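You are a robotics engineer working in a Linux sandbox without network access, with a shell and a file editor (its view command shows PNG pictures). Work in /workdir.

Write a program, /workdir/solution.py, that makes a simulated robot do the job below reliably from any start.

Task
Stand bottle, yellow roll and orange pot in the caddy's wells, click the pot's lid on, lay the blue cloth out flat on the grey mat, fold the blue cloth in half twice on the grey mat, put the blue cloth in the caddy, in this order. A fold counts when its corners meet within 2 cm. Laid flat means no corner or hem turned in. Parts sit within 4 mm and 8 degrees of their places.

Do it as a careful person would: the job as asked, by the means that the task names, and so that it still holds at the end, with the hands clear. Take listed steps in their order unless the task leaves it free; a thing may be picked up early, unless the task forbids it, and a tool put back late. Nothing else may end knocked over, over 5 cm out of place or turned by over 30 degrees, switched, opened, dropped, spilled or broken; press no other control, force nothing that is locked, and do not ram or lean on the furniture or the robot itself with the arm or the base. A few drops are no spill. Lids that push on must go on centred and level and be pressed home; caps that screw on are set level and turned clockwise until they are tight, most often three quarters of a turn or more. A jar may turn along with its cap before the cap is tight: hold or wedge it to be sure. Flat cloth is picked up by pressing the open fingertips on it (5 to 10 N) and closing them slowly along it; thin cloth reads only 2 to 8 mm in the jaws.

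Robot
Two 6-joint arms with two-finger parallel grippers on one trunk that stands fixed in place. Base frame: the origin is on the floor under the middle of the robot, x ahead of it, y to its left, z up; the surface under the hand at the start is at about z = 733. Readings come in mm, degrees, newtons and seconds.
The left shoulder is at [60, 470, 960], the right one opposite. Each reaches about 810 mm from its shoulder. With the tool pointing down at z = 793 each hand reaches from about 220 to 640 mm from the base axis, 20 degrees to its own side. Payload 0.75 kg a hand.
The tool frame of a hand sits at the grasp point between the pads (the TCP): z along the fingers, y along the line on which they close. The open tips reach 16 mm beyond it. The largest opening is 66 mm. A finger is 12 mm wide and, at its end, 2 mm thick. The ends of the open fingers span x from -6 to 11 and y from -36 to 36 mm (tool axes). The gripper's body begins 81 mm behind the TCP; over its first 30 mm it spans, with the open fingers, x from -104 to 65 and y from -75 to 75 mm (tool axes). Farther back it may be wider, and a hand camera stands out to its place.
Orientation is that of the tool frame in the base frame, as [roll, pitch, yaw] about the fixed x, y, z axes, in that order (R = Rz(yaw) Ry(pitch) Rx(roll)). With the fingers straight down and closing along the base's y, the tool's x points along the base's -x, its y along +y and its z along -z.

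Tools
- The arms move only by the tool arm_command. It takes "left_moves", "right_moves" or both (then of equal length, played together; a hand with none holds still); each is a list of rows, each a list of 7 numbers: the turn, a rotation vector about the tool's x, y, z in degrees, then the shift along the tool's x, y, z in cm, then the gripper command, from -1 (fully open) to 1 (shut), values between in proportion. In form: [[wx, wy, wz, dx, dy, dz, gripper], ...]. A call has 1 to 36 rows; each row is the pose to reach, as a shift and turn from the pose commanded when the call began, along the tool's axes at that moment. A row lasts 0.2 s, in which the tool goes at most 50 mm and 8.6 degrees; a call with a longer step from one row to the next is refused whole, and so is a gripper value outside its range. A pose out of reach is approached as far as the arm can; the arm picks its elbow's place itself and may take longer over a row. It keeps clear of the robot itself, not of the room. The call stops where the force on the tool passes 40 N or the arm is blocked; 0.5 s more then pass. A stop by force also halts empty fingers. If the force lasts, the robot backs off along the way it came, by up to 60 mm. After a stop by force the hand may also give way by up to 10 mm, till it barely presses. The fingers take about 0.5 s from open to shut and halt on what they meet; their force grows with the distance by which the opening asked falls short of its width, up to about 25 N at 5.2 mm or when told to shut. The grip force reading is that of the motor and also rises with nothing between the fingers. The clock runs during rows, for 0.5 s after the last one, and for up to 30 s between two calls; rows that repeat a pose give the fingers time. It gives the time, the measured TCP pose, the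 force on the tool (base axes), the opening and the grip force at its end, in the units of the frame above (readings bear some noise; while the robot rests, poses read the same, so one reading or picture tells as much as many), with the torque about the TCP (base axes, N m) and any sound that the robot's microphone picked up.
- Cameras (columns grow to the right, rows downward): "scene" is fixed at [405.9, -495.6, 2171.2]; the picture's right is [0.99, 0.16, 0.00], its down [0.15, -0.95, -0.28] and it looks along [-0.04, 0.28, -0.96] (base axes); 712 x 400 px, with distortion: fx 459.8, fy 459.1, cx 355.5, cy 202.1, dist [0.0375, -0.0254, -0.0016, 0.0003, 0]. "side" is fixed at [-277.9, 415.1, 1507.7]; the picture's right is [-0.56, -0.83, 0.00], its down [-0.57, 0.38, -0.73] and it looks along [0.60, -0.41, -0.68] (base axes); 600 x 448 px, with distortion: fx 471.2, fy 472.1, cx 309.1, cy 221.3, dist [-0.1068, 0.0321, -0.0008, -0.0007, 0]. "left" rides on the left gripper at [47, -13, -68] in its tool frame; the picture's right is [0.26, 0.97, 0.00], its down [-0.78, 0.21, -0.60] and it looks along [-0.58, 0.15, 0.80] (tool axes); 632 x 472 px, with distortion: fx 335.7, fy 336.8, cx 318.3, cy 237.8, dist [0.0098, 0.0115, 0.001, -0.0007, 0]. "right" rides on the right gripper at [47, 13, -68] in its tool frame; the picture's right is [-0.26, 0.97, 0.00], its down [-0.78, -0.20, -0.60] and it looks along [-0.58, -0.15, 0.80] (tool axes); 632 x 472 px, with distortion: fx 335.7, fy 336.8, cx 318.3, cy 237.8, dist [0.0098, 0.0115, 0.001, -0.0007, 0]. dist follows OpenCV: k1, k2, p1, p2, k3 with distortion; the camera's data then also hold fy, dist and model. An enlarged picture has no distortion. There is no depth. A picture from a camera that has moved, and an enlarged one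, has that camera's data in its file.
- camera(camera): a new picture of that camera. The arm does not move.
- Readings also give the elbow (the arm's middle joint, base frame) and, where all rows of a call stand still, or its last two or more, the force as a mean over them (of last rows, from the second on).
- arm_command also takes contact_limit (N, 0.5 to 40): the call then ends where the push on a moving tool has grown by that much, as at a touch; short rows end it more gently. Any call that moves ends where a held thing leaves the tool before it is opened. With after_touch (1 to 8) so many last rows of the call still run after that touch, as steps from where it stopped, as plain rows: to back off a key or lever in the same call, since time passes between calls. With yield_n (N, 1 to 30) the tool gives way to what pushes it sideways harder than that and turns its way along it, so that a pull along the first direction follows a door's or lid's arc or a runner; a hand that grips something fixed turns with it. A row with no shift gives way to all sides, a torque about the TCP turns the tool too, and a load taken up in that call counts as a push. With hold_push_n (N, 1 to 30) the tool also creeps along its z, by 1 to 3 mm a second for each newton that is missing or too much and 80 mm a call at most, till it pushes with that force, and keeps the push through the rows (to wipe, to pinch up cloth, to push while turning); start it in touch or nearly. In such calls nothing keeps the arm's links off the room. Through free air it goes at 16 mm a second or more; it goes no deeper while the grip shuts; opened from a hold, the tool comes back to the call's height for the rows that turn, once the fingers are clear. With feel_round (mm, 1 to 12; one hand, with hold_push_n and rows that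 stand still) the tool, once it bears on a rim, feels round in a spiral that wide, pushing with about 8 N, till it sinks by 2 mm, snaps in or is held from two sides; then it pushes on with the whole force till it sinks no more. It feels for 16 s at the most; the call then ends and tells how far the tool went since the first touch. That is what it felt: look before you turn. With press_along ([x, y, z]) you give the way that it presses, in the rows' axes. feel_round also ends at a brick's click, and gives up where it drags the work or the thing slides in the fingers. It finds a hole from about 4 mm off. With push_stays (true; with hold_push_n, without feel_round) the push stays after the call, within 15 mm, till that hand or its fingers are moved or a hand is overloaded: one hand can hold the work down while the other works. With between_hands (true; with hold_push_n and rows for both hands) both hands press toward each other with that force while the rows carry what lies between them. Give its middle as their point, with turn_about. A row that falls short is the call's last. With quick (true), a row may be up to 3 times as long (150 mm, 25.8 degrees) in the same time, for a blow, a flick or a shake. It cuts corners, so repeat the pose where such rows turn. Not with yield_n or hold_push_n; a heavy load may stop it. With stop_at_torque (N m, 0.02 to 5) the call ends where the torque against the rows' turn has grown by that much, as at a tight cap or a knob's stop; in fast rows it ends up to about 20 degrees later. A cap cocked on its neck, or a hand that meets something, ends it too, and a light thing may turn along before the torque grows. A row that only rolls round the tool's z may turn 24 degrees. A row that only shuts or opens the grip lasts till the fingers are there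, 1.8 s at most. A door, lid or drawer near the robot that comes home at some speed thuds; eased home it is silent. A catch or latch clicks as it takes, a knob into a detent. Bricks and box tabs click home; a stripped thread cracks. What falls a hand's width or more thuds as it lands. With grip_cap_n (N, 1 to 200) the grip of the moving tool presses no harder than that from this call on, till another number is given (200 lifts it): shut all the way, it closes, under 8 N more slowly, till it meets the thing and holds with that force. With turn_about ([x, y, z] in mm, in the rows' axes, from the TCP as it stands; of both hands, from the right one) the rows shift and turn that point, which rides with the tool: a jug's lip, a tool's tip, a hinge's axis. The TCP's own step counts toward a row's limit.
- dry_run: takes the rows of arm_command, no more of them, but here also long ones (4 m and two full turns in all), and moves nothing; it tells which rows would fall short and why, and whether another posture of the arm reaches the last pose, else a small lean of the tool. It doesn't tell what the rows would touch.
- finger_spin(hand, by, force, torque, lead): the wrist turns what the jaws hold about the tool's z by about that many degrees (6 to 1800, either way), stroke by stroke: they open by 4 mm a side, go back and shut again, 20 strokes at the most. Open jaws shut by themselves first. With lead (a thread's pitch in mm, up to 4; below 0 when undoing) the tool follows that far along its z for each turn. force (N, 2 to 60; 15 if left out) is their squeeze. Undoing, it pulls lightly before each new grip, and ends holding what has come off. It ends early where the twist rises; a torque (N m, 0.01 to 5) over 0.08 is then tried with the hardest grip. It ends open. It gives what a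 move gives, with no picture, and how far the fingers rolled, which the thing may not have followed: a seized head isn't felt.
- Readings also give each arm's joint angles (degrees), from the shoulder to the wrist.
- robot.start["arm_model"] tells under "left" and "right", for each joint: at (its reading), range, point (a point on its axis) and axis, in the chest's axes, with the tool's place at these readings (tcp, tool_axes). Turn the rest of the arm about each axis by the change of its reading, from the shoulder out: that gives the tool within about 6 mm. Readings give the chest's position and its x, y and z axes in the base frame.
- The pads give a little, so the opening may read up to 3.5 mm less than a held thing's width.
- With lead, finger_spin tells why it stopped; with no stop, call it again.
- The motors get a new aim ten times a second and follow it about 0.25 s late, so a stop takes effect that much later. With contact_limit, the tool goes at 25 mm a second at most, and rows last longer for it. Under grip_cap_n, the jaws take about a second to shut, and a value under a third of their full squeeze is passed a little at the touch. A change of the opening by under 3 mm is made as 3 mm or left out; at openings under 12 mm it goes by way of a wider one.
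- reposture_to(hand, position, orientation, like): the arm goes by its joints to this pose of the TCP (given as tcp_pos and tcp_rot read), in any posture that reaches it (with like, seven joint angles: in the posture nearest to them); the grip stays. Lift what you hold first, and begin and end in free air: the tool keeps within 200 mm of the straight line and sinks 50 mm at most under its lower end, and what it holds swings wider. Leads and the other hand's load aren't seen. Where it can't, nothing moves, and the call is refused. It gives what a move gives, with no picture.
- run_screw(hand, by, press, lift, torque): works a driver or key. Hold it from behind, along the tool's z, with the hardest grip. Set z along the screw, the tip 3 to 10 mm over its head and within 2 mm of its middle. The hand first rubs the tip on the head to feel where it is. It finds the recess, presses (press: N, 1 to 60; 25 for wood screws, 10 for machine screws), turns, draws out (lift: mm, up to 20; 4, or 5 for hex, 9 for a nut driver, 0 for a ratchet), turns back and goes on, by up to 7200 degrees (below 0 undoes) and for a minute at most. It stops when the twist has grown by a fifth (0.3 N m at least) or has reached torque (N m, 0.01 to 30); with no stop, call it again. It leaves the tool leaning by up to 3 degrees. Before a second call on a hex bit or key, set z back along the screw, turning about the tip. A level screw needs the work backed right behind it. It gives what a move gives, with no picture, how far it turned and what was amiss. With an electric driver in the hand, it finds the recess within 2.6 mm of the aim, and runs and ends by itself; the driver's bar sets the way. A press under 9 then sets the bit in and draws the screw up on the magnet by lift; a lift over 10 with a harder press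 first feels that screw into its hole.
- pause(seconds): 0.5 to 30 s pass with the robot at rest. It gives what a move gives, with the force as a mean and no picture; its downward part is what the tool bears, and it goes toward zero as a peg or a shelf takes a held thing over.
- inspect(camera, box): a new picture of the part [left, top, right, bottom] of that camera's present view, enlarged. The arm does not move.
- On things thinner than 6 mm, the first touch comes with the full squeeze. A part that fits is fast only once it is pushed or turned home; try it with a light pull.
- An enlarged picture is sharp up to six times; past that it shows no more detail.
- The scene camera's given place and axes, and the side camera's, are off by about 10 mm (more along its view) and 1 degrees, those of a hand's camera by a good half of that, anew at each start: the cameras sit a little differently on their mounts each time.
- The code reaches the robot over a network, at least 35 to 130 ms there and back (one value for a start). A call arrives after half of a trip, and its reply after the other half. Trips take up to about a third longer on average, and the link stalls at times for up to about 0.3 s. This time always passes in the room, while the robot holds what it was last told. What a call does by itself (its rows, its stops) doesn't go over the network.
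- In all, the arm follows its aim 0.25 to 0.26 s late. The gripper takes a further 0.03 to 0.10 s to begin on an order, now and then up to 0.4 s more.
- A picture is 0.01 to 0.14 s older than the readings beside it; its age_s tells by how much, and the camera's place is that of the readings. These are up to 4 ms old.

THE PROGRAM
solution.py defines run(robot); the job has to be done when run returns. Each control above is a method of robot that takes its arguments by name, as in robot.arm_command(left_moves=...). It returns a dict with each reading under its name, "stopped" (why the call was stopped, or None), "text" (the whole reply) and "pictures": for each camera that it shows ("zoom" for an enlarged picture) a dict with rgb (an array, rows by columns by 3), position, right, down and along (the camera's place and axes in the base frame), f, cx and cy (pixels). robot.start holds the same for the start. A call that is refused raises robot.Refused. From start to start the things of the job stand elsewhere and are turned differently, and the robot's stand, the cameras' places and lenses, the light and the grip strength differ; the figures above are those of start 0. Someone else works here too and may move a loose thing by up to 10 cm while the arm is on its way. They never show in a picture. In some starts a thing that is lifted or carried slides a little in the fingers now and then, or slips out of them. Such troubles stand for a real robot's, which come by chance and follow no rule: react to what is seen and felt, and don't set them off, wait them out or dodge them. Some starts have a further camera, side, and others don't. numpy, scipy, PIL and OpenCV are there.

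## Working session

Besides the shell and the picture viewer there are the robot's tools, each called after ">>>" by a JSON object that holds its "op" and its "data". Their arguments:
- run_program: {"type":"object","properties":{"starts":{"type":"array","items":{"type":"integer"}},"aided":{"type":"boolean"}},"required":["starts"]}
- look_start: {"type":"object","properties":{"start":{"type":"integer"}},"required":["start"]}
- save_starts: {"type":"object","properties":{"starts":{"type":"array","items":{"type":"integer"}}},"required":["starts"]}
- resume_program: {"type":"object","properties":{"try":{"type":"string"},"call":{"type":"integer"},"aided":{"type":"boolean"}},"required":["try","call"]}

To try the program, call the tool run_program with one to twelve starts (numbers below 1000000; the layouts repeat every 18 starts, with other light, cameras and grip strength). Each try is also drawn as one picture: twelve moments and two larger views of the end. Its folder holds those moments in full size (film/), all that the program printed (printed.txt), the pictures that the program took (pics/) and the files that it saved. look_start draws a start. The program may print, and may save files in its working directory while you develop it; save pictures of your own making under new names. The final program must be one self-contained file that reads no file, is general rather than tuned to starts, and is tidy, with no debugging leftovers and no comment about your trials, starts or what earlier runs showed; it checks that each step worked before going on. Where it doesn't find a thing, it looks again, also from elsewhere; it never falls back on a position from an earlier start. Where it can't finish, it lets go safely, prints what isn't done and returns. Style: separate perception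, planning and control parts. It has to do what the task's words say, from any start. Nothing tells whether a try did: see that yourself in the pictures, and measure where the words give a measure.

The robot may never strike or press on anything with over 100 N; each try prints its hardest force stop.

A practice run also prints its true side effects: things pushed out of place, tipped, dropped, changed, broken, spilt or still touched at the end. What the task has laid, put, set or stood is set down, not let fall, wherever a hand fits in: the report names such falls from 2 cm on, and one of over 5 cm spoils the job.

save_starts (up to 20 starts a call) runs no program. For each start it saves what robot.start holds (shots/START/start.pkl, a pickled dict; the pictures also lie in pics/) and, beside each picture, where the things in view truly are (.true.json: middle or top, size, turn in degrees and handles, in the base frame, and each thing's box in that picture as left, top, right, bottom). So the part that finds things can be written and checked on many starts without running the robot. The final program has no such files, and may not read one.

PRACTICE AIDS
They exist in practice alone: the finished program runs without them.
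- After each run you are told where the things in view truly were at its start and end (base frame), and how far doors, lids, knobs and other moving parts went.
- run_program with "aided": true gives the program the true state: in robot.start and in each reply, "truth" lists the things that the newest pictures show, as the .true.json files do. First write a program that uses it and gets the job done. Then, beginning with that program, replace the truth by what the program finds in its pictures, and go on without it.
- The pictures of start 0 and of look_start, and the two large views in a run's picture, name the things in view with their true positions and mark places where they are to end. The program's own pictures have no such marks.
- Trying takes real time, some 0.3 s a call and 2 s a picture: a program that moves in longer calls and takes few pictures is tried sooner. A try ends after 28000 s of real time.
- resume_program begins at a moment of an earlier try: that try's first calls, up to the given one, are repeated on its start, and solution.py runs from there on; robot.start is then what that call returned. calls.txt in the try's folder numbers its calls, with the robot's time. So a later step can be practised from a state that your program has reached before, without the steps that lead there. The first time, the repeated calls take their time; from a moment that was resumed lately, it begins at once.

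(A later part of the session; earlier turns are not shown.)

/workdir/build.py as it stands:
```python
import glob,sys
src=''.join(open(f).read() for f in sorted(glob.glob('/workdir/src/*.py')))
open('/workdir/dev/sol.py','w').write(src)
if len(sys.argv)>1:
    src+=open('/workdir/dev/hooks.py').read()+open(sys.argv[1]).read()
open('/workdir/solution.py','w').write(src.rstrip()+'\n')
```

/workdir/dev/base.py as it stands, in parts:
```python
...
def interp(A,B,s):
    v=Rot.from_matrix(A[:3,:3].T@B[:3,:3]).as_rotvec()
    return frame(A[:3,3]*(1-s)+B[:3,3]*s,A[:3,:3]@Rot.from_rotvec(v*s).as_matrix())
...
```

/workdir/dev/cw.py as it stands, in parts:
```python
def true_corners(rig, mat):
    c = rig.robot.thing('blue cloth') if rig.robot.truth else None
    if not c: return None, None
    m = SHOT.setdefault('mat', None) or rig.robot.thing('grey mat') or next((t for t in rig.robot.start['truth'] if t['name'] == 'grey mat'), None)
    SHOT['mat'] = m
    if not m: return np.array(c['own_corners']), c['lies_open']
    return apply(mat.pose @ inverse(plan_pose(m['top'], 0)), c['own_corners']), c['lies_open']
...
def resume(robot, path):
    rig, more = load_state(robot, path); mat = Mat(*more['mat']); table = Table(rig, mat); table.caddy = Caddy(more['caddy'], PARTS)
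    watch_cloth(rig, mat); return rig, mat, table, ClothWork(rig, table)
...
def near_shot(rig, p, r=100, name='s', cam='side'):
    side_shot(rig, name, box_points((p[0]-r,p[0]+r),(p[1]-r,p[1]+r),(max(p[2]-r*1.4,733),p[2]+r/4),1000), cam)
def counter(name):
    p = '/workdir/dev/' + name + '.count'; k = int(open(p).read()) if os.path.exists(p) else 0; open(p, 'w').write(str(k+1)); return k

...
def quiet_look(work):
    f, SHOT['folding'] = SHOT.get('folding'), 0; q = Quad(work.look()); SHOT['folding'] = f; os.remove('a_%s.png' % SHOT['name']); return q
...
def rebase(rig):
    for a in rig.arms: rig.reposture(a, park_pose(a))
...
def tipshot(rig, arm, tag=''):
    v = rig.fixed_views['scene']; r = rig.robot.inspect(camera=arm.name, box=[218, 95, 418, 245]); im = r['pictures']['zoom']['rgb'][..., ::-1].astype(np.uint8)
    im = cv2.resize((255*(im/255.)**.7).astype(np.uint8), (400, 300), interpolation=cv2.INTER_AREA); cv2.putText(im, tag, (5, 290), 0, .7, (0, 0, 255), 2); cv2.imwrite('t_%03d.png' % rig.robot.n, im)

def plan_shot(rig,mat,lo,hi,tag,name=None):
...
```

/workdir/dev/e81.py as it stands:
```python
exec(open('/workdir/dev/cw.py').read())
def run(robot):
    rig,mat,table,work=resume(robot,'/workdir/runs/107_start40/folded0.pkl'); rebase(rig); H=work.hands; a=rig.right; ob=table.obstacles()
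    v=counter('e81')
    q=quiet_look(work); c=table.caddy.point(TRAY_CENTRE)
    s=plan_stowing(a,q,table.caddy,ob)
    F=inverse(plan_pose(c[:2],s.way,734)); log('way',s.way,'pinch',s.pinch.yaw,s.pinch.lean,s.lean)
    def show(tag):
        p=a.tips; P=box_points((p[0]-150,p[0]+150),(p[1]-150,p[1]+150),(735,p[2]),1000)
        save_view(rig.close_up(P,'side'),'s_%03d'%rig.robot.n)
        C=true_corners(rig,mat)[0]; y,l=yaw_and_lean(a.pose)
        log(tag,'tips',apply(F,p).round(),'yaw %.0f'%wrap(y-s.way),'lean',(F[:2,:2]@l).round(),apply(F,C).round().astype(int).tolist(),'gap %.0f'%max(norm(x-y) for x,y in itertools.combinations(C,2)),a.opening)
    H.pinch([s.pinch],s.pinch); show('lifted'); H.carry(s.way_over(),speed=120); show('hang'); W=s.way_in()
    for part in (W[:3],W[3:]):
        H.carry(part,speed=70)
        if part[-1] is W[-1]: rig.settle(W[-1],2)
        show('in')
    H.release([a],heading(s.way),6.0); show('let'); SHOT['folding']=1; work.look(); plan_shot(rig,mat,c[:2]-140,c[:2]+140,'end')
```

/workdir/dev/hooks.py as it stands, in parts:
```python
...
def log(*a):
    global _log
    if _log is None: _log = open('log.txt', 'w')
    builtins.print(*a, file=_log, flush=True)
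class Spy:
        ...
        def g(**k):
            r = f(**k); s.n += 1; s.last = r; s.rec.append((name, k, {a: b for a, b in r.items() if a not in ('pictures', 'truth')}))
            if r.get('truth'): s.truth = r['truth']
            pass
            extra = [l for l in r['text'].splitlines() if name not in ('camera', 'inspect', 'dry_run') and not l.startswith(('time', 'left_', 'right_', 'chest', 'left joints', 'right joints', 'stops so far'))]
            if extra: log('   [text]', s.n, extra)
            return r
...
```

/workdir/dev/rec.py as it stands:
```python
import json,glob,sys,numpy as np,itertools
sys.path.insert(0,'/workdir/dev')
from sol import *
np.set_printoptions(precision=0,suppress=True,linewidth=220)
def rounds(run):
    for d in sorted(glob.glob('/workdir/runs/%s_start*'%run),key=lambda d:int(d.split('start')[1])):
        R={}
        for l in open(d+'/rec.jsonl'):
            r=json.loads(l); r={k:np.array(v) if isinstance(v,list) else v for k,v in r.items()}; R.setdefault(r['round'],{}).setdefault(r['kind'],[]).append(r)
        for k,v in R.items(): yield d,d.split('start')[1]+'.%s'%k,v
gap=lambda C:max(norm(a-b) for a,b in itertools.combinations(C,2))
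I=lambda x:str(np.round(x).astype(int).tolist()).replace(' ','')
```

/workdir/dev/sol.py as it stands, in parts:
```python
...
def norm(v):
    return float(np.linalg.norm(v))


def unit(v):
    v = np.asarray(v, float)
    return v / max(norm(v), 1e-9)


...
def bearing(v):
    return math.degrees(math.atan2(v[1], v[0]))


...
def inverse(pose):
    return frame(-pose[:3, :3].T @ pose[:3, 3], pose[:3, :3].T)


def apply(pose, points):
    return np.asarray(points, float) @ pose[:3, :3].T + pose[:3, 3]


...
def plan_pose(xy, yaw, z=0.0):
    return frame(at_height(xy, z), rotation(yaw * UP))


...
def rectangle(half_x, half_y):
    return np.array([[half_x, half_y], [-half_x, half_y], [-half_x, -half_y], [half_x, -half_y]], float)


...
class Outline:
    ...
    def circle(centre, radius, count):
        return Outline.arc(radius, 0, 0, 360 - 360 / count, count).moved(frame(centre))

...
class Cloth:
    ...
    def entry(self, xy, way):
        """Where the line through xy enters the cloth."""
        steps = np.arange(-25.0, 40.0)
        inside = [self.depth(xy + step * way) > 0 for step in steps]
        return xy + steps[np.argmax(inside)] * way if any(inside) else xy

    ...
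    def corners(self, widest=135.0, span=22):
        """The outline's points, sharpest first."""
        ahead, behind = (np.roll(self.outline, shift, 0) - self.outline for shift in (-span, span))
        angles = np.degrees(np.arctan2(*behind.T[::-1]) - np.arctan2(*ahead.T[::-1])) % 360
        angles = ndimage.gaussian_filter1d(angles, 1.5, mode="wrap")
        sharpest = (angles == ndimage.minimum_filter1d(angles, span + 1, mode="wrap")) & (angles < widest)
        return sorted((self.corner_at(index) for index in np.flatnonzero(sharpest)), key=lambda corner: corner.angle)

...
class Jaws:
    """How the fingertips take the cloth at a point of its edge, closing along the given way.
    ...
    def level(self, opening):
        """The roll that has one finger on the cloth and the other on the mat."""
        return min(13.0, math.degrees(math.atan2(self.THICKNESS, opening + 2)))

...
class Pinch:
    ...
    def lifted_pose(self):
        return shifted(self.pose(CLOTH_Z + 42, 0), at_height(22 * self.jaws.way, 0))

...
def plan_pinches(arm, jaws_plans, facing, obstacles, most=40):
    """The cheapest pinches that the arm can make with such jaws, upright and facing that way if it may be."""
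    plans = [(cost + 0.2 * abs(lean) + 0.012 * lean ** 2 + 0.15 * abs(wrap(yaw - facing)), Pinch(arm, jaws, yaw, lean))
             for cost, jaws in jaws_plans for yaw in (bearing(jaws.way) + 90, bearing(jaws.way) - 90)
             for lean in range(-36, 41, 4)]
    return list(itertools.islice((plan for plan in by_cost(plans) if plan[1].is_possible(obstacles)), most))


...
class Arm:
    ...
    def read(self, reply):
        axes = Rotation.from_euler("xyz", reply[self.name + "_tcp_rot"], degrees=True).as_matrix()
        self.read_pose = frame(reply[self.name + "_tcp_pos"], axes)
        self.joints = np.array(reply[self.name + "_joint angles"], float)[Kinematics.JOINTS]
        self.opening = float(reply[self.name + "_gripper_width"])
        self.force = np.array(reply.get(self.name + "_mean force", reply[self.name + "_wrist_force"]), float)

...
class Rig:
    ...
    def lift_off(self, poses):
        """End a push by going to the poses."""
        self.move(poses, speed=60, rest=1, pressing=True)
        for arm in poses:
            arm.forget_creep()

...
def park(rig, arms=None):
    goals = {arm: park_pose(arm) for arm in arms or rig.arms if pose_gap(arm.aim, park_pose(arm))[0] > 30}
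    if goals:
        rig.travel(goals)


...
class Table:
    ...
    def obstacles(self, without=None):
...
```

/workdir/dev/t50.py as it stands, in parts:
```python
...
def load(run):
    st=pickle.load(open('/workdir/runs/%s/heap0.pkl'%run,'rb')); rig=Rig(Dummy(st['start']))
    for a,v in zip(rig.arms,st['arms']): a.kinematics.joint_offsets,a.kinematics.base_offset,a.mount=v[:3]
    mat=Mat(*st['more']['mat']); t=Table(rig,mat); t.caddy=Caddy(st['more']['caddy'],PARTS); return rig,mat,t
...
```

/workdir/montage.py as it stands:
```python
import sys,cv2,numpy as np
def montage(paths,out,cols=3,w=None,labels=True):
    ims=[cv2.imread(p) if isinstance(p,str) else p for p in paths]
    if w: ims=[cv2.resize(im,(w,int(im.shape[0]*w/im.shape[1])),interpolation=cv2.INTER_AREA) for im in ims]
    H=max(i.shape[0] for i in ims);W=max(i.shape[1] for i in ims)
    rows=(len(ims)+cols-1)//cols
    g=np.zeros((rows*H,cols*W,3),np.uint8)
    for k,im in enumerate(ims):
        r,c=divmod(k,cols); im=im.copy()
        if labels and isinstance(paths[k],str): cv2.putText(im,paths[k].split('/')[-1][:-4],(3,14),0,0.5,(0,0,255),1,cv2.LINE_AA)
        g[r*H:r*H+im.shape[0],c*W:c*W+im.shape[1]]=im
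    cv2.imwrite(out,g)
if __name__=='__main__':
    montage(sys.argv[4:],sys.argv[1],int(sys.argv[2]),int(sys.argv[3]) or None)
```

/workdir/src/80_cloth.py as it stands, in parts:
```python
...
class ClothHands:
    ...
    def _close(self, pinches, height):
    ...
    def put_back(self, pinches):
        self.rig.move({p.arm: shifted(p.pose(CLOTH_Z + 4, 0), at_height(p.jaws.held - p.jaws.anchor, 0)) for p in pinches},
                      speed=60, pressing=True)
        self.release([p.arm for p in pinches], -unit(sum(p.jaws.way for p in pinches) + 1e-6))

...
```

View /workdir/pics/m.png

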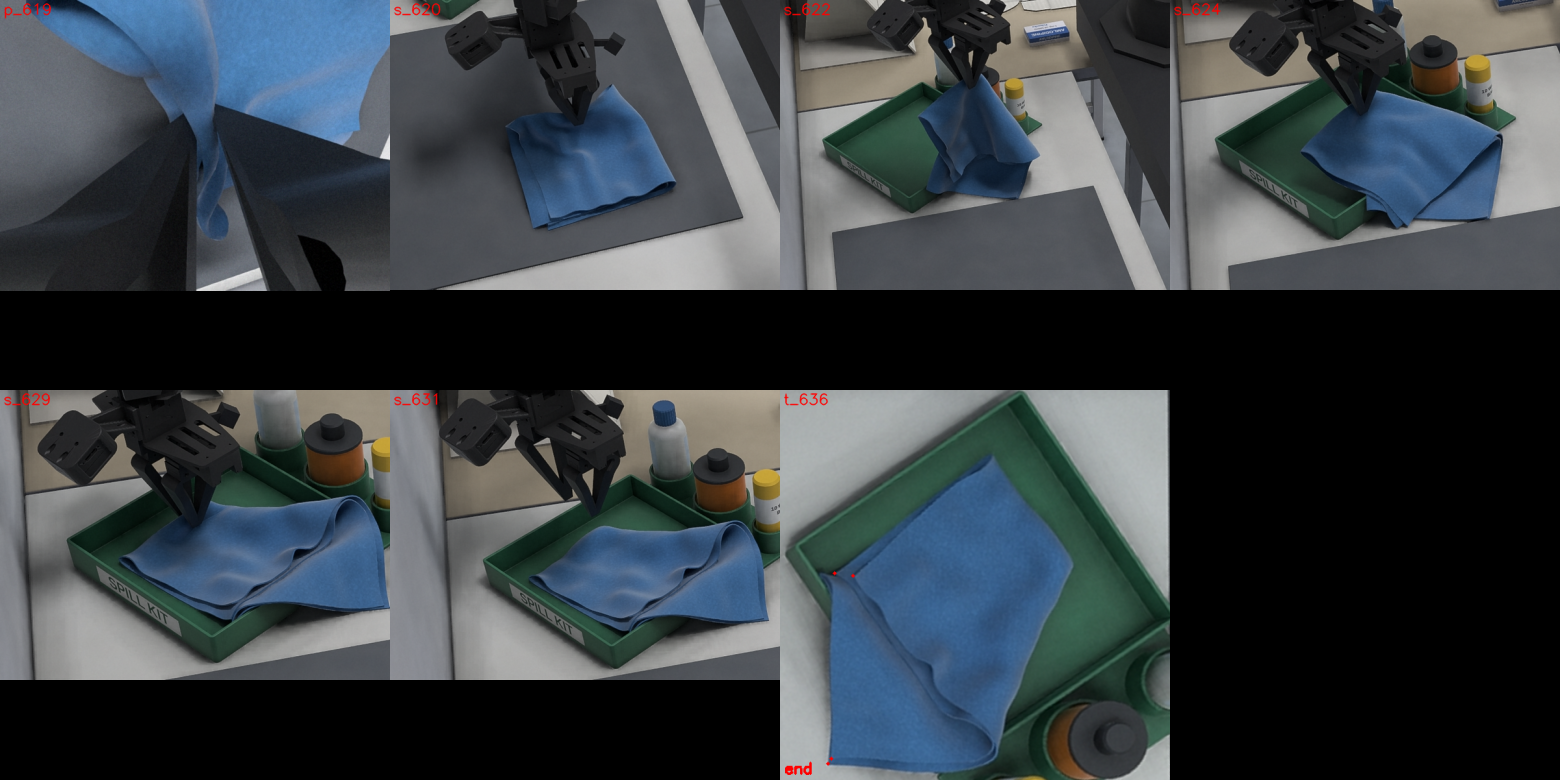

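```bash
cd /workdir; sed -n 1,60p src/27_parts.py; ls shots | head -30; python3 - <<'E'
import json,glob
f=sorted(glob.glob('/workdir/shots/0/pics/*scene*.true.json'))[0]
t=json.load(open(f)); print(json.dumps(t)[:2500])
E
```

```text
# =============================================================================
# Perception: bottle, roll, pot, lid and caddy
# =============================================================================

class Band:
    """A stretch of one colour on a round part; with a top, the part's end face belongs to it."""

    def __init__(self, colour, radius, low, high, top_radius=None):
        self.colour, self.radius, self.low, self.high, self.top_radius = colour, radius, low, high, top_radius

    def outline(self, eye):
        """The band's borders as they show from the eye, in the part's own frame."""
        facing = bearing(eye)
        half = math.degrees(math.acos(min(self.radius / max(norm(eye[:2]), 1e-6), 0.999)))
        if self.colour == "white" and half < 35:
            return Outline.arc(self.radius, self.high, facing - 120, facing + 120, 24)
        near, far = (facing - 0.9 * half, facing + 0.9 * half), (facing + half, facing + 360 - half)
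        if self.top_radius and eye[2] > self.high:
            pieces = [Outline.arc(self.top_radius, self.high, *far, 24, (1, 0.5))]
        else:
            pieces = [] if self.colour == "white" else [Outline.arc(self.radius, self.high, *near, 12, (-0.5, 1))]
        foot_shows = eye[2] < self.low < 3
        pieces.append(Outline.arc(self.radius, self.low, *(far if foot_shows else near), 14, (0.7, -0.7)))
        for angle in (facing - half, facing + half):
            side = self.radius * heading(angle)
            pieces.append(Outline.line(at_height(side, self.low), at_height(side, self.high), at_height(side, 0),
                                       int((self.high - self.low) / 3)))
        return Outline.join(pieces)


class Part:
    """A round part. Its frame sits in the middle of its foot, with z along its axis."""

    def __init__(self, name, radius, height, grip_height, grip_width, well, bands, bore=None):
        self.name, self.radius, self.height, self.well = name, radius, height, well
        self.grip_height, self.grip_width, self.bands, self.bore = grip_height, grip_width, bands, bore

    def outlines(self, pose, eye):
        eye = apply(inverse(pose), eye)
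        shapes = [(band.colour, band.outline(eye)) for band in self.bands]
        if self.bore and eye[2] > self.height:
            shapes.append(("shade", Outline.circle(self.height * UP, self.bore, 36)))
        return shapes

    def hull(self, pose):
        return apply(pose, np.concatenate([Outline.arc(self.radius, z, 0, 345, 24).points for z in (0, self.height)]))


BOTTLE = Part("bottle", 20, 104, 58, 40, (-70.5, 98.0), [Band("blue", 11.2, 87.2, 104.3, 10.9), Band("white", 20, 2.5, 75)])
ROLL = Part("roll", 14, 85, 60, 28, (76.4, 98.0), [Band("yellow", 13.7, 67.6, 85, 13.3), Band("yellow", 13.9, 2.1, 37.7)])
POT = Part("pot", 26, 60, 48, 52, (5.7, 98.2), [Band("orange", 26, 1.2, 59.7, 26)], bore=23)
LID = Part("lid", 27, 27, 21, 22, POT.well, [Band("black", 26.75, 8, 11, 26.7)])
PARTS = (BOTTLE, ROLL, POT, LID)

SEEN = 0.55
RIM_Z = 760.0
FLOOR_Z = 734.0
TRAY_CENTRE = np.array([0.0, -35.0])
TRAY_HALF = 95.0

0
1
10
11
12
13
14
15
16
17
2
3
4
5
6
7
8
9
{"time_s": 0.0, "things": [{"name": "caddy", "centre": [440.0, -356.0, 745.0], "size": [196.0, 266.0, 30.0], "yaw": -39.0, "tilt": 0, "foot_top_z": [730.0, 760.0], "box": [317, 241, 425, 347]}, {"name": "small cleaner bottle", "centre": [367.0, 453.0, 782.0], "size": [40.0, 40.0, 104.0], "yaw": 39.0, "tilt": 0, "foot_top_z": [730.0, 834.0], "box": [382, 42, 395, 68]}, {"name": "bag roll", "centre": [440.0, 281.0, 772.0], "size": [28.0, 28.0, 85.0], "yaw": -80.0, "tilt": 0, "foot_top_z": [730.0, 815.0], "box": [397, 93, 408, 113]}, {"name": "shard pot", "centre": [304.0, 262.0, 760.0], "size": [52.0, 52.0, 60.0], "yaw": 79.0, "tilt": 0, "foot_top_z": [730.0, 790.0], "box": [354, 92, 369, 114]}, {"name": "shard pot lid", "centre": [317.0, 370.0, 743.0], "size": [54.0, 54.0, 27.0], "yaw": 5.0, "tilt": 0, "foot_top_z":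 [730.0, 757.0], "box": [363, 73, 378, 87]}, {"name": "blue cloth", "centre": [590.0, 281.0, 747.0], "corners": [[533.0, 365.0, 753.0], [605.0, 131.0, 734.0], [649.0, 150.0, 743.0], [575.0, 386.0, 748.0]], "top_z": 788.0, "own_corners": [[586.0, 360.0, 731.0], [590.0, 276.0, 731.0], [605.0, 131.0, 734.0], [511.0, 255.0, 731.0]], "lies_open": 0.25, "box": [420, 85, 459, 156]}, {"name": "grey mat", "top": [425.0, 29.0, 733.0], "size": [366.0, 366.0], "yaw": -90.0}, {"name": "caddy", "top": [418.0, -383.0, 734.0], "size": [190.0, 190.0], "yaw": -39.0}]}
```

```bash
cd /workdir; cat > dev/lay18.py <<'E'
import json,glob,cv2,numpy as np
tiles=[]
for k in range(18):
    t=json.load(open(sorted(glob.glob('/workdir/shots/%d/pics/*scene*.true.json'%k))[0]))['things']
    mat=[x for x in t if x['name']=='grey mat'][0]['top']; c=[x for x in t if x['name']=='caddy' and 'centre' in x][0]
    im=np.full((230,390,3),255,np.uint8); U=lambda p:(int((130-p[1])*.5),int((mat[0]+230-p[0])*.5))
    cv2.rectangle(im,U((mat[0]+220,300)),U((mat[0]-223,-900)),(200,200,200),1)
    cv2.rectangle(im,U((mat[0]+185,mat[1]+185)),U((mat[0]-185,mat[1]-185)),(150,150,150),-1)
    a=np.radians(c['yaw']); R=np.array([[np.cos(a),-np.sin(a)],[np.sin(a),np.cos(a)]]); P=lambda p:np.array(c['centre'][:2])+R@np.array(p)
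    cv2.polylines(im,[np.array([U(P(p)) for p in ((-98,-133),(98,-133),(98,63),(-98,63))])],True,(0,128,0),2)
    for p,r,col in (((-70,98),20,(255,0,0)),((6,98),26,(0,128,255)),((76,98),14,(0,200,200))): cv2.circle(im,U(P(p)),int(r/2+2),col,-1)
    x0=max(mat[0]-165,295)+10; cv2.rectangle(im,U((x0,73)),U((x0+146,-73)),(200,100,50),-1)
    cv2.putText(im,str(k),(5,20),0,.7,(0,0,255),2); tiles.append(im)
cv2.imwrite('/workdir/pics/m.png',np.vstack([np.hstack(tiles[i:i+4]+[np.full_like(tiles[0],255)]*(4-len(tiles[i:i+4]))) for i in range(0,18,4)]))
E
python3 dev/lay18.py
```

```text
(no output)
```

View /workdir/pics/m.png

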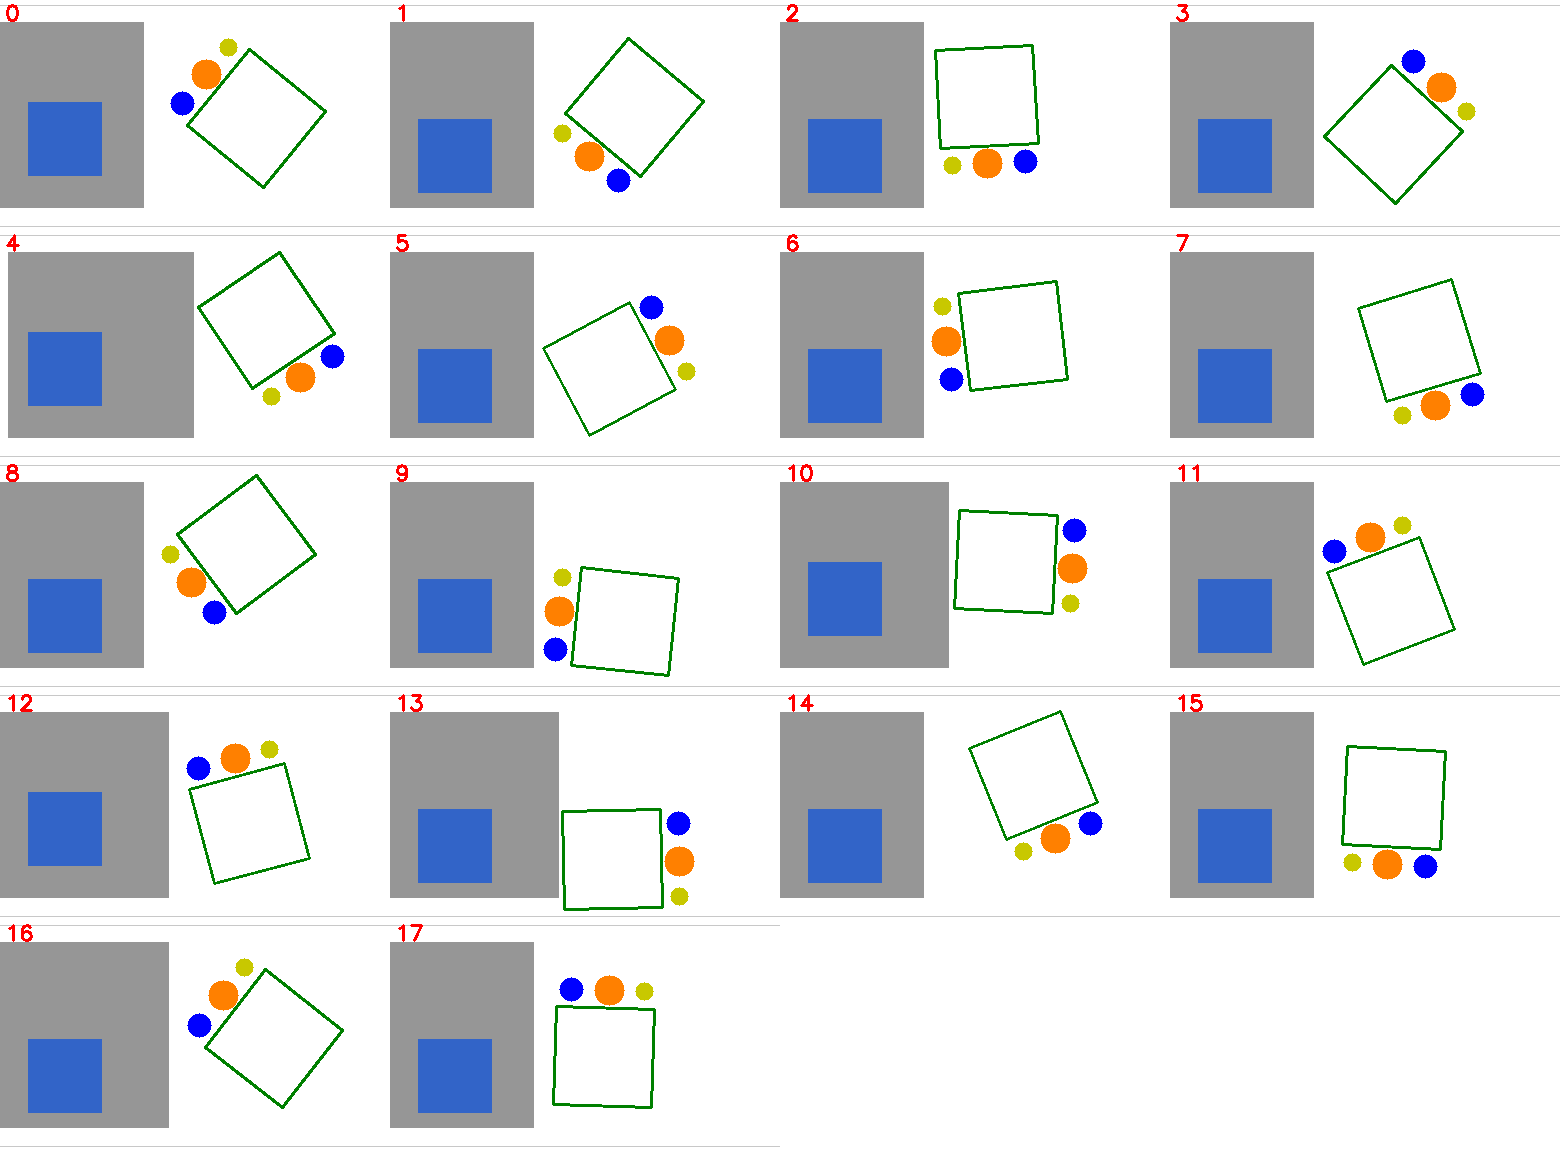

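```bash
cd /workdir/dev; python3 - <<'E'
from rec import *
for d,n,R in rounds('106'):
    if 'turned' not in R or 'flat' not in R: continue
    C=R['turned'][0]['C']; e=R['flat'][0]['end']; C0=R['flat'][0]['C']
    near=np.argsort(C[:,0])[:2]; far=np.argsort(C[:,0])[2:]; top=[k for k in near if C0[k,0]<C0[:,0].mean()][0]; bot=[k for k in near if k!=top][0]
    S=np.array([1,2*e-1,1])
    if 'check' in R: t=R['check'][0]; C1=t['C']
    elif 'trial' in R and R['trial'][0]['place']==0: t=R['trial'][0]; C1=t['C1']; C=t['C0']
    else: continue
    print('+' if t['share']<.3 else '-',n,'o%d'%t['o'],'z0',I([C[bot,2]-734,C[top,2]-734]),'bot moved',I((C1[bot]-C[bot])*S),'top',I((C1[top]-C[top])*S),'far',I((C1[far]-C[far]).mean(0)*S),'tips-bot0',I((t['tips']-C[bot])*S))
E
cd ..; python3 montage.py pics/m.png 6 260 $(ls runs/106_start48/t_*.png | tail -9) $(ls runs/106_start54/t_*.png | tail -9) $(ls runs/106_start59/t_*.png | tail -6)
```

```text
- 48.0 o0 z0 [0,12] bot moved [3,12,0] top [24,1,34] far [-4,-3,0] tips-bot0 [39,16,28]
+ 48.1 o0 z0 [0,10] bot moved [39,0,24] top [25,-8,28] far [-6,2,0] tips-bot0 [38,11,28]
+ 48.2 o0 z0 [0,12] bot moved [36,6,16] top [31,1,3] far [-5,-3,0] tips-bot0 [39,12,27]
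+ 49.0 o2 z0 [5,9] bot moved [37,0,28] top [29,2,27] far [-6,-3,0] tips-bot0 [37,19,19]
- 49.1 o3 z0 [3,12] bot moved [6,3,8] top [29,-11,19] far [-1,-1,0] tips-bot0 [41,6,24]
+ 50.0 o1 z0 [1,5] bot moved [41,2,25] top [35,6,35] far [-6,3,0] tips-bot0 [42,14,27]
+ 50.1 o1 z0 [0,8] bot moved [35,3,26] top [35,2,32] far [-6,10,0] tips-bot0 [35,16,25]
- 50.2 o5 z0 [4,11] bot moved [10,-4,-2] top [33,-2,28] far [-1,0,0] tips-bot0 [45,12,19]
+ 51.0 o2 z0 [1,4] bot moved [38,5,22] top [36,8,20] far [-17,-6,0] tips-bot0 [39,20,24]
- 51.1 o4 z0 [0,2] bot moved [0,8,0] top [37,12,21] far [-4,4,0] tips-bot0 [39,21,25]
+ 52.0 o2 z0 [6,11] bot moved [42,7,39] top [25,6,24] far [-11,0,0] tips-bot0 [43,18,27]
- 52.1 o1 z0 [0,8] bot moved [-1,9,0] top [27,-9,33] far [-4,-1,0] tips-bot0 [37,15,28]
- 52.2 o0 z0 [0,13] bot moved [-3,-1,0] top [27,-14,27] far [-6,-2,0] tips-bot0 [35,14,27]
+ 53.0 o3 z0 [0,8] bot moved [41,6,23] top [33,5,29] far [-2,0,0] tips-bot0 [40,19,26]
- 53.1 o3 z0 [0,2] bot moved [5,6,0] top [35,1,35] far [-4,2,0] tips-bot0 [42,15,27]
+ 54.0 o3 z0 [0,2] bot moved [38,4,35] top [34,2,39] far [-6,-2,0] tips-bot0 [39,18,29]
+ 54.1 o3 z0 [5,10] bot moved [29,13,24] top [37,1,29] far [-5,0,0] tips-bot0 [41,19,22]
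- 54.2 o2 z0 [0,10] bot moved [1,3,0] top [33,-3,24] far [-1,-2,0] tips-bot0 [33,14,27]
- 55.0 o2 z0 [2,6] bot moved [-3,13,0] top [37,6,16] far [-17,-6,0] tips-bot0 [36,23,25]
+ 55.1 o3 z0 [0,2] bot moved [31,4,21] top [32,1,33] far [-4,0,-1] tips-bot0 [35,18,25]
+ 56.0 o1 z0 [0,5] bot moved [38,10,33] top [37,4,32] far [-4,0,0] tips-bot0 [37,20,26]
- 56.1 o1 z0 [4,13] bot moved [8,6,-1] top [32,-1,23] far [-5,10,0] tips-bot0 [41,17,24]
- 57.0 o4 z0 [0,4] bot moved [-1,16,0] top [28,9,35] far [-10,12,0] tips-bot0 [36,20,26]
+ 57.1 o3 z0 [12,9] bot moved [34,3,19] top [30,5,27] far [-4,-3,0] tips-bot0 [33,16,12]
- 58.0 o2 z0 [2,5] bot moved [4,5,1] top [31,9,33] far [-4,-2,0] tips-bot0 [39,17,23]
+ 58.2 o3 z0 [0,12] bot moved [41,-4,37] top [28,-17,28] far [2,0,0] tips-bot0 [43,11,24]
- 59.0 o3 z0 [4,7] bot moved [-1,14,2] top [36,0,29] far [0,2,0] tips-bot0 [30,18,20]
+ 59.1 o4 z0 [4,4] bot moved [43,4,28] top [36,3,34] far [-4,0,0] tips-bot0 [43,16,22]
- 59.2 o4 z0 [0,10] bot moved [4,-9,0] top [31,-3,15] far [0,0,0] tips-bot0 [40,12,26]
```

View /workdir/pics/m.png

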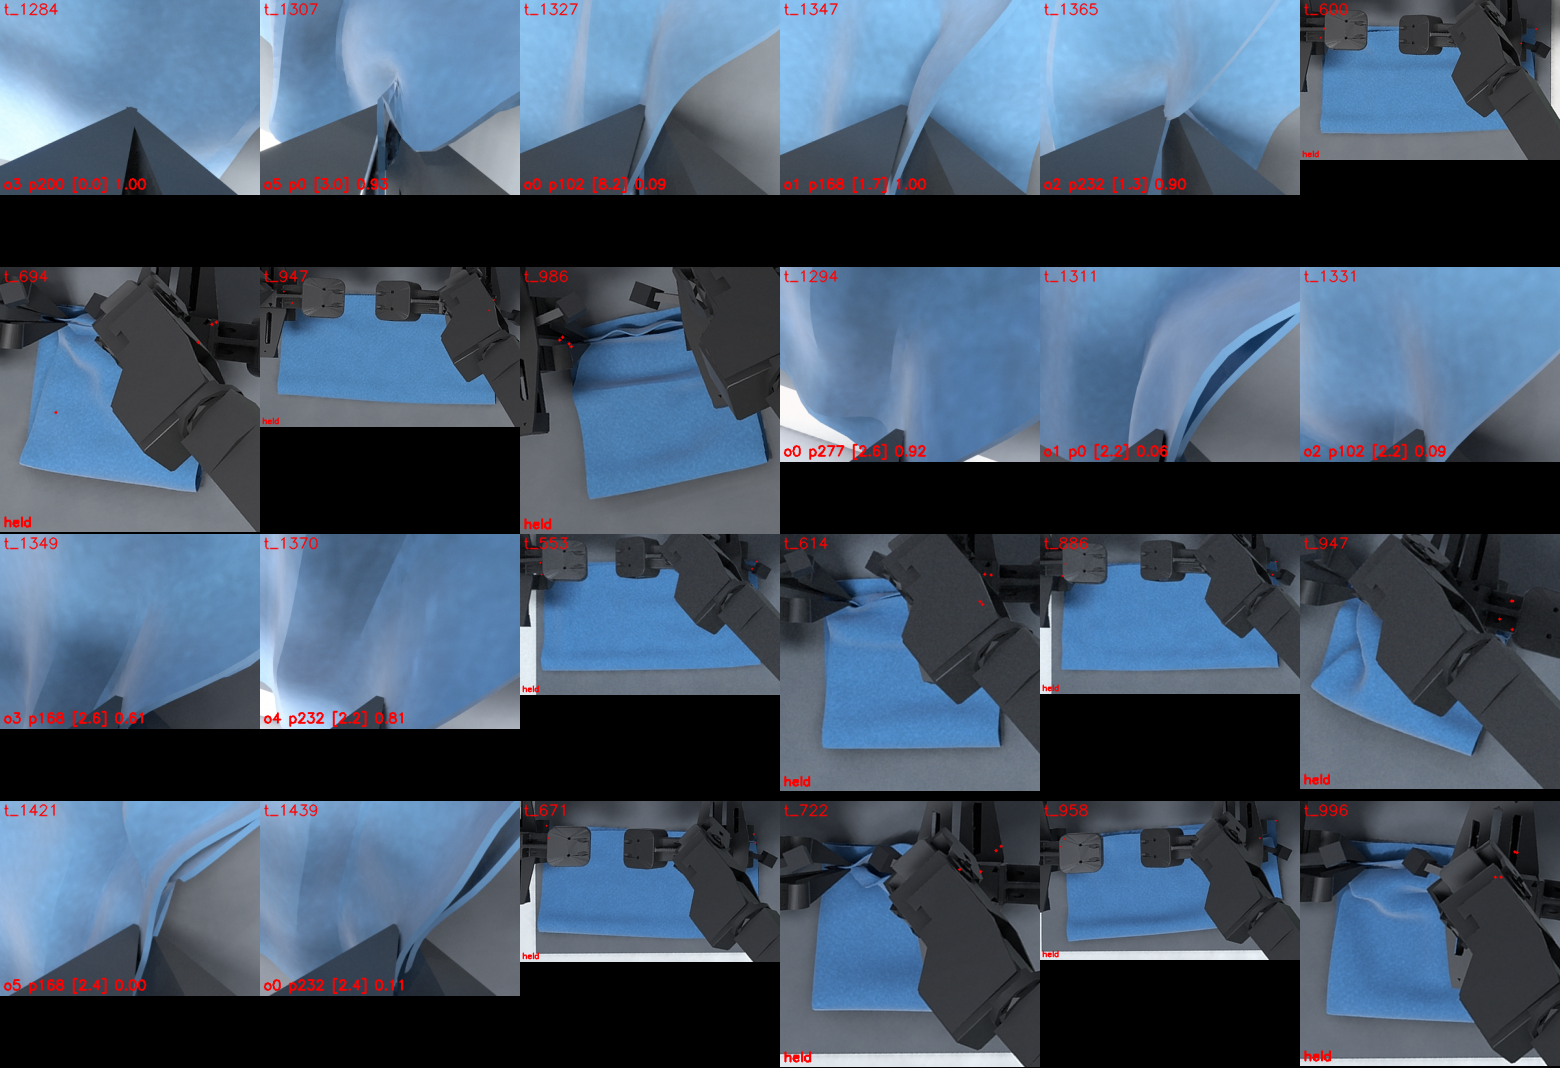

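```bash
cd /workdir; cat > dev/e82.py <<'E'
exec(open('/workdir/dev/cw.py').read())
V=[[('flap','diag',24,5),('flap','far',22,5),('flap','side',22,5),('flap','diag',28,6.5),('wad','diag',50,6)],
   [('wad','diag',50,6),('wad','diag',50,6)],[('wad','side',48,6),('wad','far',48,6)]]
def run(robot):
    rig,mat,table,work=resume(robot,'/workdir/runs/107_start40/folded0.pkl'); rebase(rig); H=work.hands; a=rig.left; ob=table.obstacles()
    v=counter('e82')
    def TC(): rig.robot.camera(camera='scene'); return true_corners(rig,mat)[0]
    for kind,dr,depth,h0 in V[v%len(V)]:
        q=quiet_look(work); O=q.corners[2]; ax,ay=unit(q.corners[3]-O),unit(q.corners[1]-O)
        pt,way={'diag':(O,unit(ax+ay)),'far':(O+20*ay,ax),'side':(O+28*ax,ay)}[dr]
        j=(Jaws if kind=='flap' else WadJaws)(q.cloth.entry(pt,way),way,depth); j.THICKNESS=h0
        if kind=='flap': j.roll=lambda w,j=j,d=depth:np.interp(d-w,(4,11,d-6,d),(j.level(max(w,d-4)),-4,-4,6))
        p=plan_pinches(a,[(0,j)],-40,ob)[0][1]; F=inverse(plan_pose(j.edge,bearing(way),734)); C0=TC()
        H._close([p],880); op=a.opening; rig.lift_off({a:p.lifted_pose()}); C1=TC(); tips=a.tips
        tipshot(rig,a,'%s %s %d'%(kind,dr,depth)); near_shot(rig,a.tips,70)
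        H.put_back([p]); C2=TC(); G=lambda C:'%.0f'%max(norm(x-y) for x,y in itertools.combinations(C,2)); I=lambda C:apply(F,C).round().astype(int).tolist()
        log(kind,dr,depth,h0,'lean',p.lean,'open',op,'\n  before',I(C0),G(C0),'\n  lifted',I(C1),G(C1),'tips',I(tips),'\n  after ',I(C2),G(C2))
    park(rig); plan_shot(rig,mat,q.corners.mean(0)-110,q.corners.mean(0)+110,'end')
E
python3 build.py dev/e82.py
```

```text
(no output)
```

>>> {"op": "resume_program", "data": {"try": "107_start40", "call": 605, "aided": true}}

```text
start 40: the program ran to its end; ended at 854 s after 114 calls; force stops 0; side effects: none; picture: runs/110_start40/film.png
truly, at the start (base frame, mm): caddy middle [445.0, -421.0, 745.0], turned 124.0 degrees; small cleaner bottle middle [378.0, 152.0, 782.0], turned -74.0 degrees; bag roll middle [413.0, 332.0, 772.0], turned -99.0 degrees; shard pot middle [305.0, 357.0, 760.0], turned 19.0 degrees; shard pot lid middle [272.0, 181.0, 743.0], turned -93.0 degrees; blue cloth middle [563.0, 232.0, 749.0], its own corners [[578.0, 329.0, 731.0], [577.0, 238.0, 731.0], [502.0, 91.0, 734.0], [646.0, 225.0, 732.0]], 27% lying open; grey mat top [425.0, -71.0, 733.0], turned -90.0 degrees; caddy top [474.0, -402.0, 734.0], turned 124.0 degrees
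truly, at the end (base frame, mm): caddy middle [445.0, -421.0, 745.0], turned 124.0 degrees; small cleaner bottle middle [403.0, -535.0, 786.0], turned -1.0 degrees; bag roll middle [320.0, -411.0, 776.0], turned -117.0 degrees; shard pot middle [360.0, -471.0, 764.0], turned -17.0 degrees; shard pot lid middle [360.0, -471.0, 801.0], turned -71.0 degrees; blue cloth middle [375.0, -23.0, 738.0], its own corners [[423.0, 48.0, 734.0], [428.0, 53.0, 753.0], [432.0, 39.0, 746.0], [420.0, 42.0, 744.0]], 28% lying open; grey mat top [425.0, -71.0, 733.0], turned -90.0 degrees; caddy top [474.0, -401.0, 734.0], turned 124.0 degrees
```

```bash
cd /workdir; d=$(ls -d runs/*|tail -1); grep -v LOOK $d/log.txt | cut -c1-260; python3 montage.py pics/m.png 6 260 $d/t_*.png $d/a_*.png
```

```text
flap diag 24 5 lean 0 open 1.9 
  before [[0, -10, 0], [9, -9, 10], [-5, 5, 0], [3, -8, 4]] 22 
  lifted [[16, -11, 0], [47, -10, 28], [46, -1, 32], [19, -10, 4]] 45 tips [48, -2, 21] 
  after  [[12, -12, 0], [11, -6, 14], [3, 6, 12], [15, -10, 2]] 24
flap far 22 5 lean 8 open 1.9 
  before [[24, -19, 0], [19, -16, 14], [5, -13, 12], [25, -16, 2]] 24 
  lifted [[44, -26, 0], [49, -19, 25], [46, -11, 23], [46, -22, 4]] 27 tips [47, 2, 23] 
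  after  [[34, -25, 0], [23, -22, 12], [8, -18, 9], [36, -22, 2]] 29
   [text] 665 ['stopped in row 7 (left hand): the held thing left the tool; the commanded pose is now the measured one']
   [text] 666 ['stopped in row 2 (left hand): the held thing left the tool; the commanded pose is now the measured one']
   [text] 667 ['stopped in row 2 (left hand): the held thing left the tool; the commanded pose is now the measured one']
flap side 22 5 lean 0 open 7.2 
  before [[-1, 1, 0], [2, 11, 12], [7, 26, 9], [2, -2, 2]] 29 
  lifted [[7, 10, 0], [42, 12, 63], [42, 27, 48], [15, 0, 10]] 72 tips [40, 0, 43] 
  after  [[5, 9, 0], [-1, 14, 16], [9, 30, 9], [7, 6, 5]] 24
flap diag 28 6.5 lean 0 open 3.0 
  before [[7, -12, 0], [0, -13, 16], [-5, 5, 9], [11, -13, 5]] 24 
  lifted [[14, -14, 0], [52, -16, 45], [50, 1, 36], [21, -14, 8]] 59 tips [52, -2, 23] 
  after  [[7, -13, 0], [-5, -15, 14], [-9, 6, 5], [11, -13, 2]] 28
wad diag 50 6 lean 0 open 6.1 
  before [[8, -12, 0], [-3, -13, 14], [-7, 8, 5], [13, -12, 2]] 28 
  lifted [[30, -18, 0], [66, -15, 40], [70, -3, 34], [71, -18, 30]] 55 tips [73, -1, 21] 
  after  [[25, -13, 0], [18, -12, 19], [26, 0, 12], [31, -12, 10]] 20
```

View /workdir/pics/m.png

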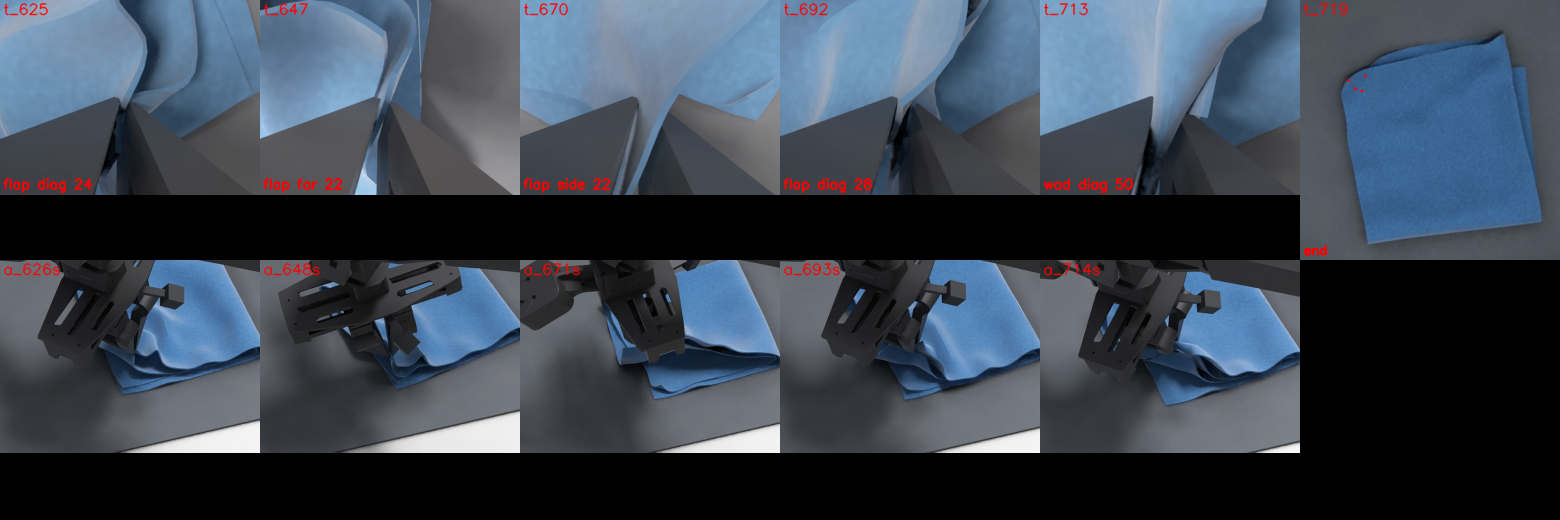

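```bash
cd /workdir/dev; python3 - <<'E'
from rec import *
for d,n,R in rounds('106'):
    if 'hanging' not in R: continue
    C0=R['flat'][0]['C']; e=R['flat'][0]['end']
    near=sorted(np.argsort(C0[:,0])[:2],key=lambda k:-C0[k,1]); far=sorted(np.argsort(C0[:,0])[2:],key=lambda k:-C0[k,1])
    order=[far[e],near[e],near[1-e],far[1-e]]
    h=R['hanging'][0]; F=inverse(plan_pose(h['tips'][:2],h['way'],h['tips'][2])); S=np.array([1,2*e-1,1])
    q=R['fold2'][0]; K=q['quad'][3*e]; O=q['quad'][(3*e+2)%4]; G=inverse(plan_pose(K,bearing(K-O),735))
    f=apply(G,q['C'])[order]*S; g=apply(F,h['C'])[order]*S; s=apply(F,R['stowed'][0]['C'])[order]*S
    rel=lambda a,k:a[:3,k]-a[3,k]
    print(n,'e',e,'op',h['open'],'lateral flat',I(rel(f,1)),'hang',I(rel(g,1)-rel(f,1)),'end',I(rel(s,1)-rel(f,1)),'| along flat',I(rel(f,0)),'hang',I(rel(g,2)-rel(f,0)),'end',I(rel(s,0)-rel(f,0)),'| normal',I(rel(g,0)),'sway',I(g[:,1].mean()))
E
```

```text
48.1 e 0 op 3.6 lateral flat [-1,-18,-4] hang [-12,-19,-22] end [-20,-20,-28] | along flat [12,1,1] hang [-1,2,-2] end [-13,8,-5] | normal [-5,-1,1] sway -1
49.0 e 0 op 5.0 lateral flat [1,-16,-11] hang [-22,-3,-1] end [-28,-12,-6] | along flat [4,-3,-2] hang [2,-1,-3] end [0,0,-3] | normal [-17,-16,-5] sway 23
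49.1 e 0 op 3.6 lateral flat [-4,3,-7] hang [4,-1,0] end [6,-3,8] | along flat [12,-5,-2] hang [-3,2,1] end [-7,-3,7] | normal [-23,-2,3] sway 4
50.1 e 0 op 3.5 lateral flat [6,-14,3] hang [5,-1,-10] end [3,-5,-8] | along flat [22,6,1] hang [1,6,2] end [-10,2,0] | normal [-16,-12,-3] sway -2
51.1 e 1 op 4.2 lateral flat [1,-1,-1] hang [-9,-16,-7] end [-13,-28,-13] | along flat [8,3,0] hang [-7,-5,-7] end [-19,-10,-10] | normal [-10,2,5] sway 41
52.0 e 0 op 4.1 lateral flat [-11,-15,-8] hang [-11,-5,-5] end [26,17,24] | along flat [-1,6,-4] hang [-3,2,-5] end [-22,-34,-10] | normal [3,8,3] sway 46
52.1 e 0 op 4.1 lateral flat [-2,-3,1] hang [-14,-8,-5] end [17,18,12] | along flat [2,-5,-1] hang [-3,-2,-7] end [21,-4,-7] | normal [-10,-2,-1] sway 44
53.0 e 1 op 3.0 lateral flat [4,-17,-6] hang [-32,-15,-10] end [-81,-38,-15] | along flat [10,2,2] hang [4,-1,-3] end [-29,-25,-23] | normal [-20,7,11] sway 57
53.1 e 0 op 3.3 lateral flat [14,9,-2] hang [-8,-24,-17] end [5,-19,-13] | along flat [8,10,3] hang [-8,-17,-2] end [-24,-27,-1] | normal [-25,-17,-4] sway 35
54.0 e 1 op 3.7 lateral flat [8,-1,-3] hang [-18,-11,-7] end [-10,-5,-9] | along flat [9,1,1] hang [-6,-3,-7] end [-20,-12,-10] | normal [-20,-11,2] sway 52
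54.1 e 1 op 3.0 lateral flat [14,-11,-1] hang [-26,-10,-2] end [-38,-21,-10] | along flat [3,-11,2] hang [-23,-15,-5] end [-34,-23,-7] | normal [-41,-24,-21] sway 55
55.0 e 1 op 3.0 lateral flat [-6,-11,1] hang [-9,1,-5] end [-31,-18,-42] | along flat [2,-8,1] hang [0,5,-2] end [-23,-5,-10] | normal [-37,-10,6] sway 35
56.0 e 1 op 3.2 lateral flat [2,-12,-10] hang [3,1,5] end [8,9,1] | along flat [12,2,4] hang [-3,2,-7] end [-22,-10,-12] | normal [-24,-25,-10] sway 12
56.1 e 0 op 4.1 lateral flat [-9,-23,-3] hang [0,3,-10] end [-5,-2,-14] | along flat [7,0,0] hang [-10,-15,0] end [-22,-21,-1] | normal [-14,-3,3] sway 12
57.1 e 0 op 3.1 lateral flat [-4,-9,-4] hang [-2,3,-5] end [-6,-5,-14] | along flat [5,1,1] hang [5,7,4] end [2,5,5] | normal [-13,-10,2] sway -11
58.0 e 0 op 3.0 lateral flat [-4,-12,0] hang [-20,-18,-1] end [-30,-26,-1] | along flat [0,-7,1] hang [10,11,2] end [1,3,-2] | normal [-16,-21,-4] sway 21
59.0 e 1 op 2.9 lateral flat [-17,-13,0] hang [-9,-1,-12] end [-16,2,-10] | along flat [17,-5,6] hang [-8,0,-6] end [-12,0,-1] | normal [18,18,9] sway 58
59.1 e 1 op 3.5 lateral flat [-5,-12,-2] hang [-1,-37,-33] end [4,-50,-50] | along flat [10,0,-1] hang [2,-11,-17] end [-18,-12,-17] | normal [-13,-26,-9] sway 15
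```

```bash
cd /workdir; cat > dev/e83.py <<'E'
exec(open('/workdir/dev/cw.py').read())
V=[[('far',20,3.0),('far',20,3.0),('far',20,2.3),('far',20,3.7),('far',18,1.6),('diag',22,3.0),('diag',22,2.3)]]
def run(robot):
    rig,mat,table,work=resume(robot,'/workdir/runs/107_start40/folded0.pkl'); rebase(rig); H=work.hands; a=rig.left; ob=table.obstacles()
    v=counter('e83')
    def TC(): rig.robot.camera(camera='scene'); return true_corners(rig,mat)[0][[1,2,3,0]]
    for dr,depth,h0 in V[v%len(V)]:
        q=quiet_look(work); O=q.corners[2]; ax,ay=unit(q.corners[3]-O),unit(q.corners[1]-O)
        pt,way={'diag':(O,unit(ax+ay)),'far':(O+18*ay,ax),'side':(O+28*ax,ay)}[dr]
        j=Jaws(q.cloth.entry(pt,way),way,depth); j.THICKNESS=h0
        p=plan_pinches(a,[(0,j)],-40,ob)[0][1]; F=inverse(plan_pose(j.edge,bearing(way),734)); C0=TC()
        H._close([p],880); op=a.opening; rig.lift_off({a:p.lifted_pose()}); C1=TC(); tips=a.tips
        tipshot(rig,a,'%s %d %.1f'%(dr,depth,h0))
        H.put_back([p]); C2=TC(); G=lambda C:'%.0f'%max(norm(x-y) for x,y in itertools.combinations(C,2)); I=lambda C:apply(F,C).round().astype(int).tolist()
        log(dr,depth,h0,'lean',p.lean,'open',op,'\n  before',I(C0),G(C0),'\n  lifted',I(C1),G(C1),'tips',I(tips),'\n  after ',I(C2),G(C2))
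    park(rig); plan_shot(rig,mat,q.corners.mean(0)-110,q.corners.mean(0)+110,'end')
E
python3 build.py dev/e83.py
```

```text
(no output)
```

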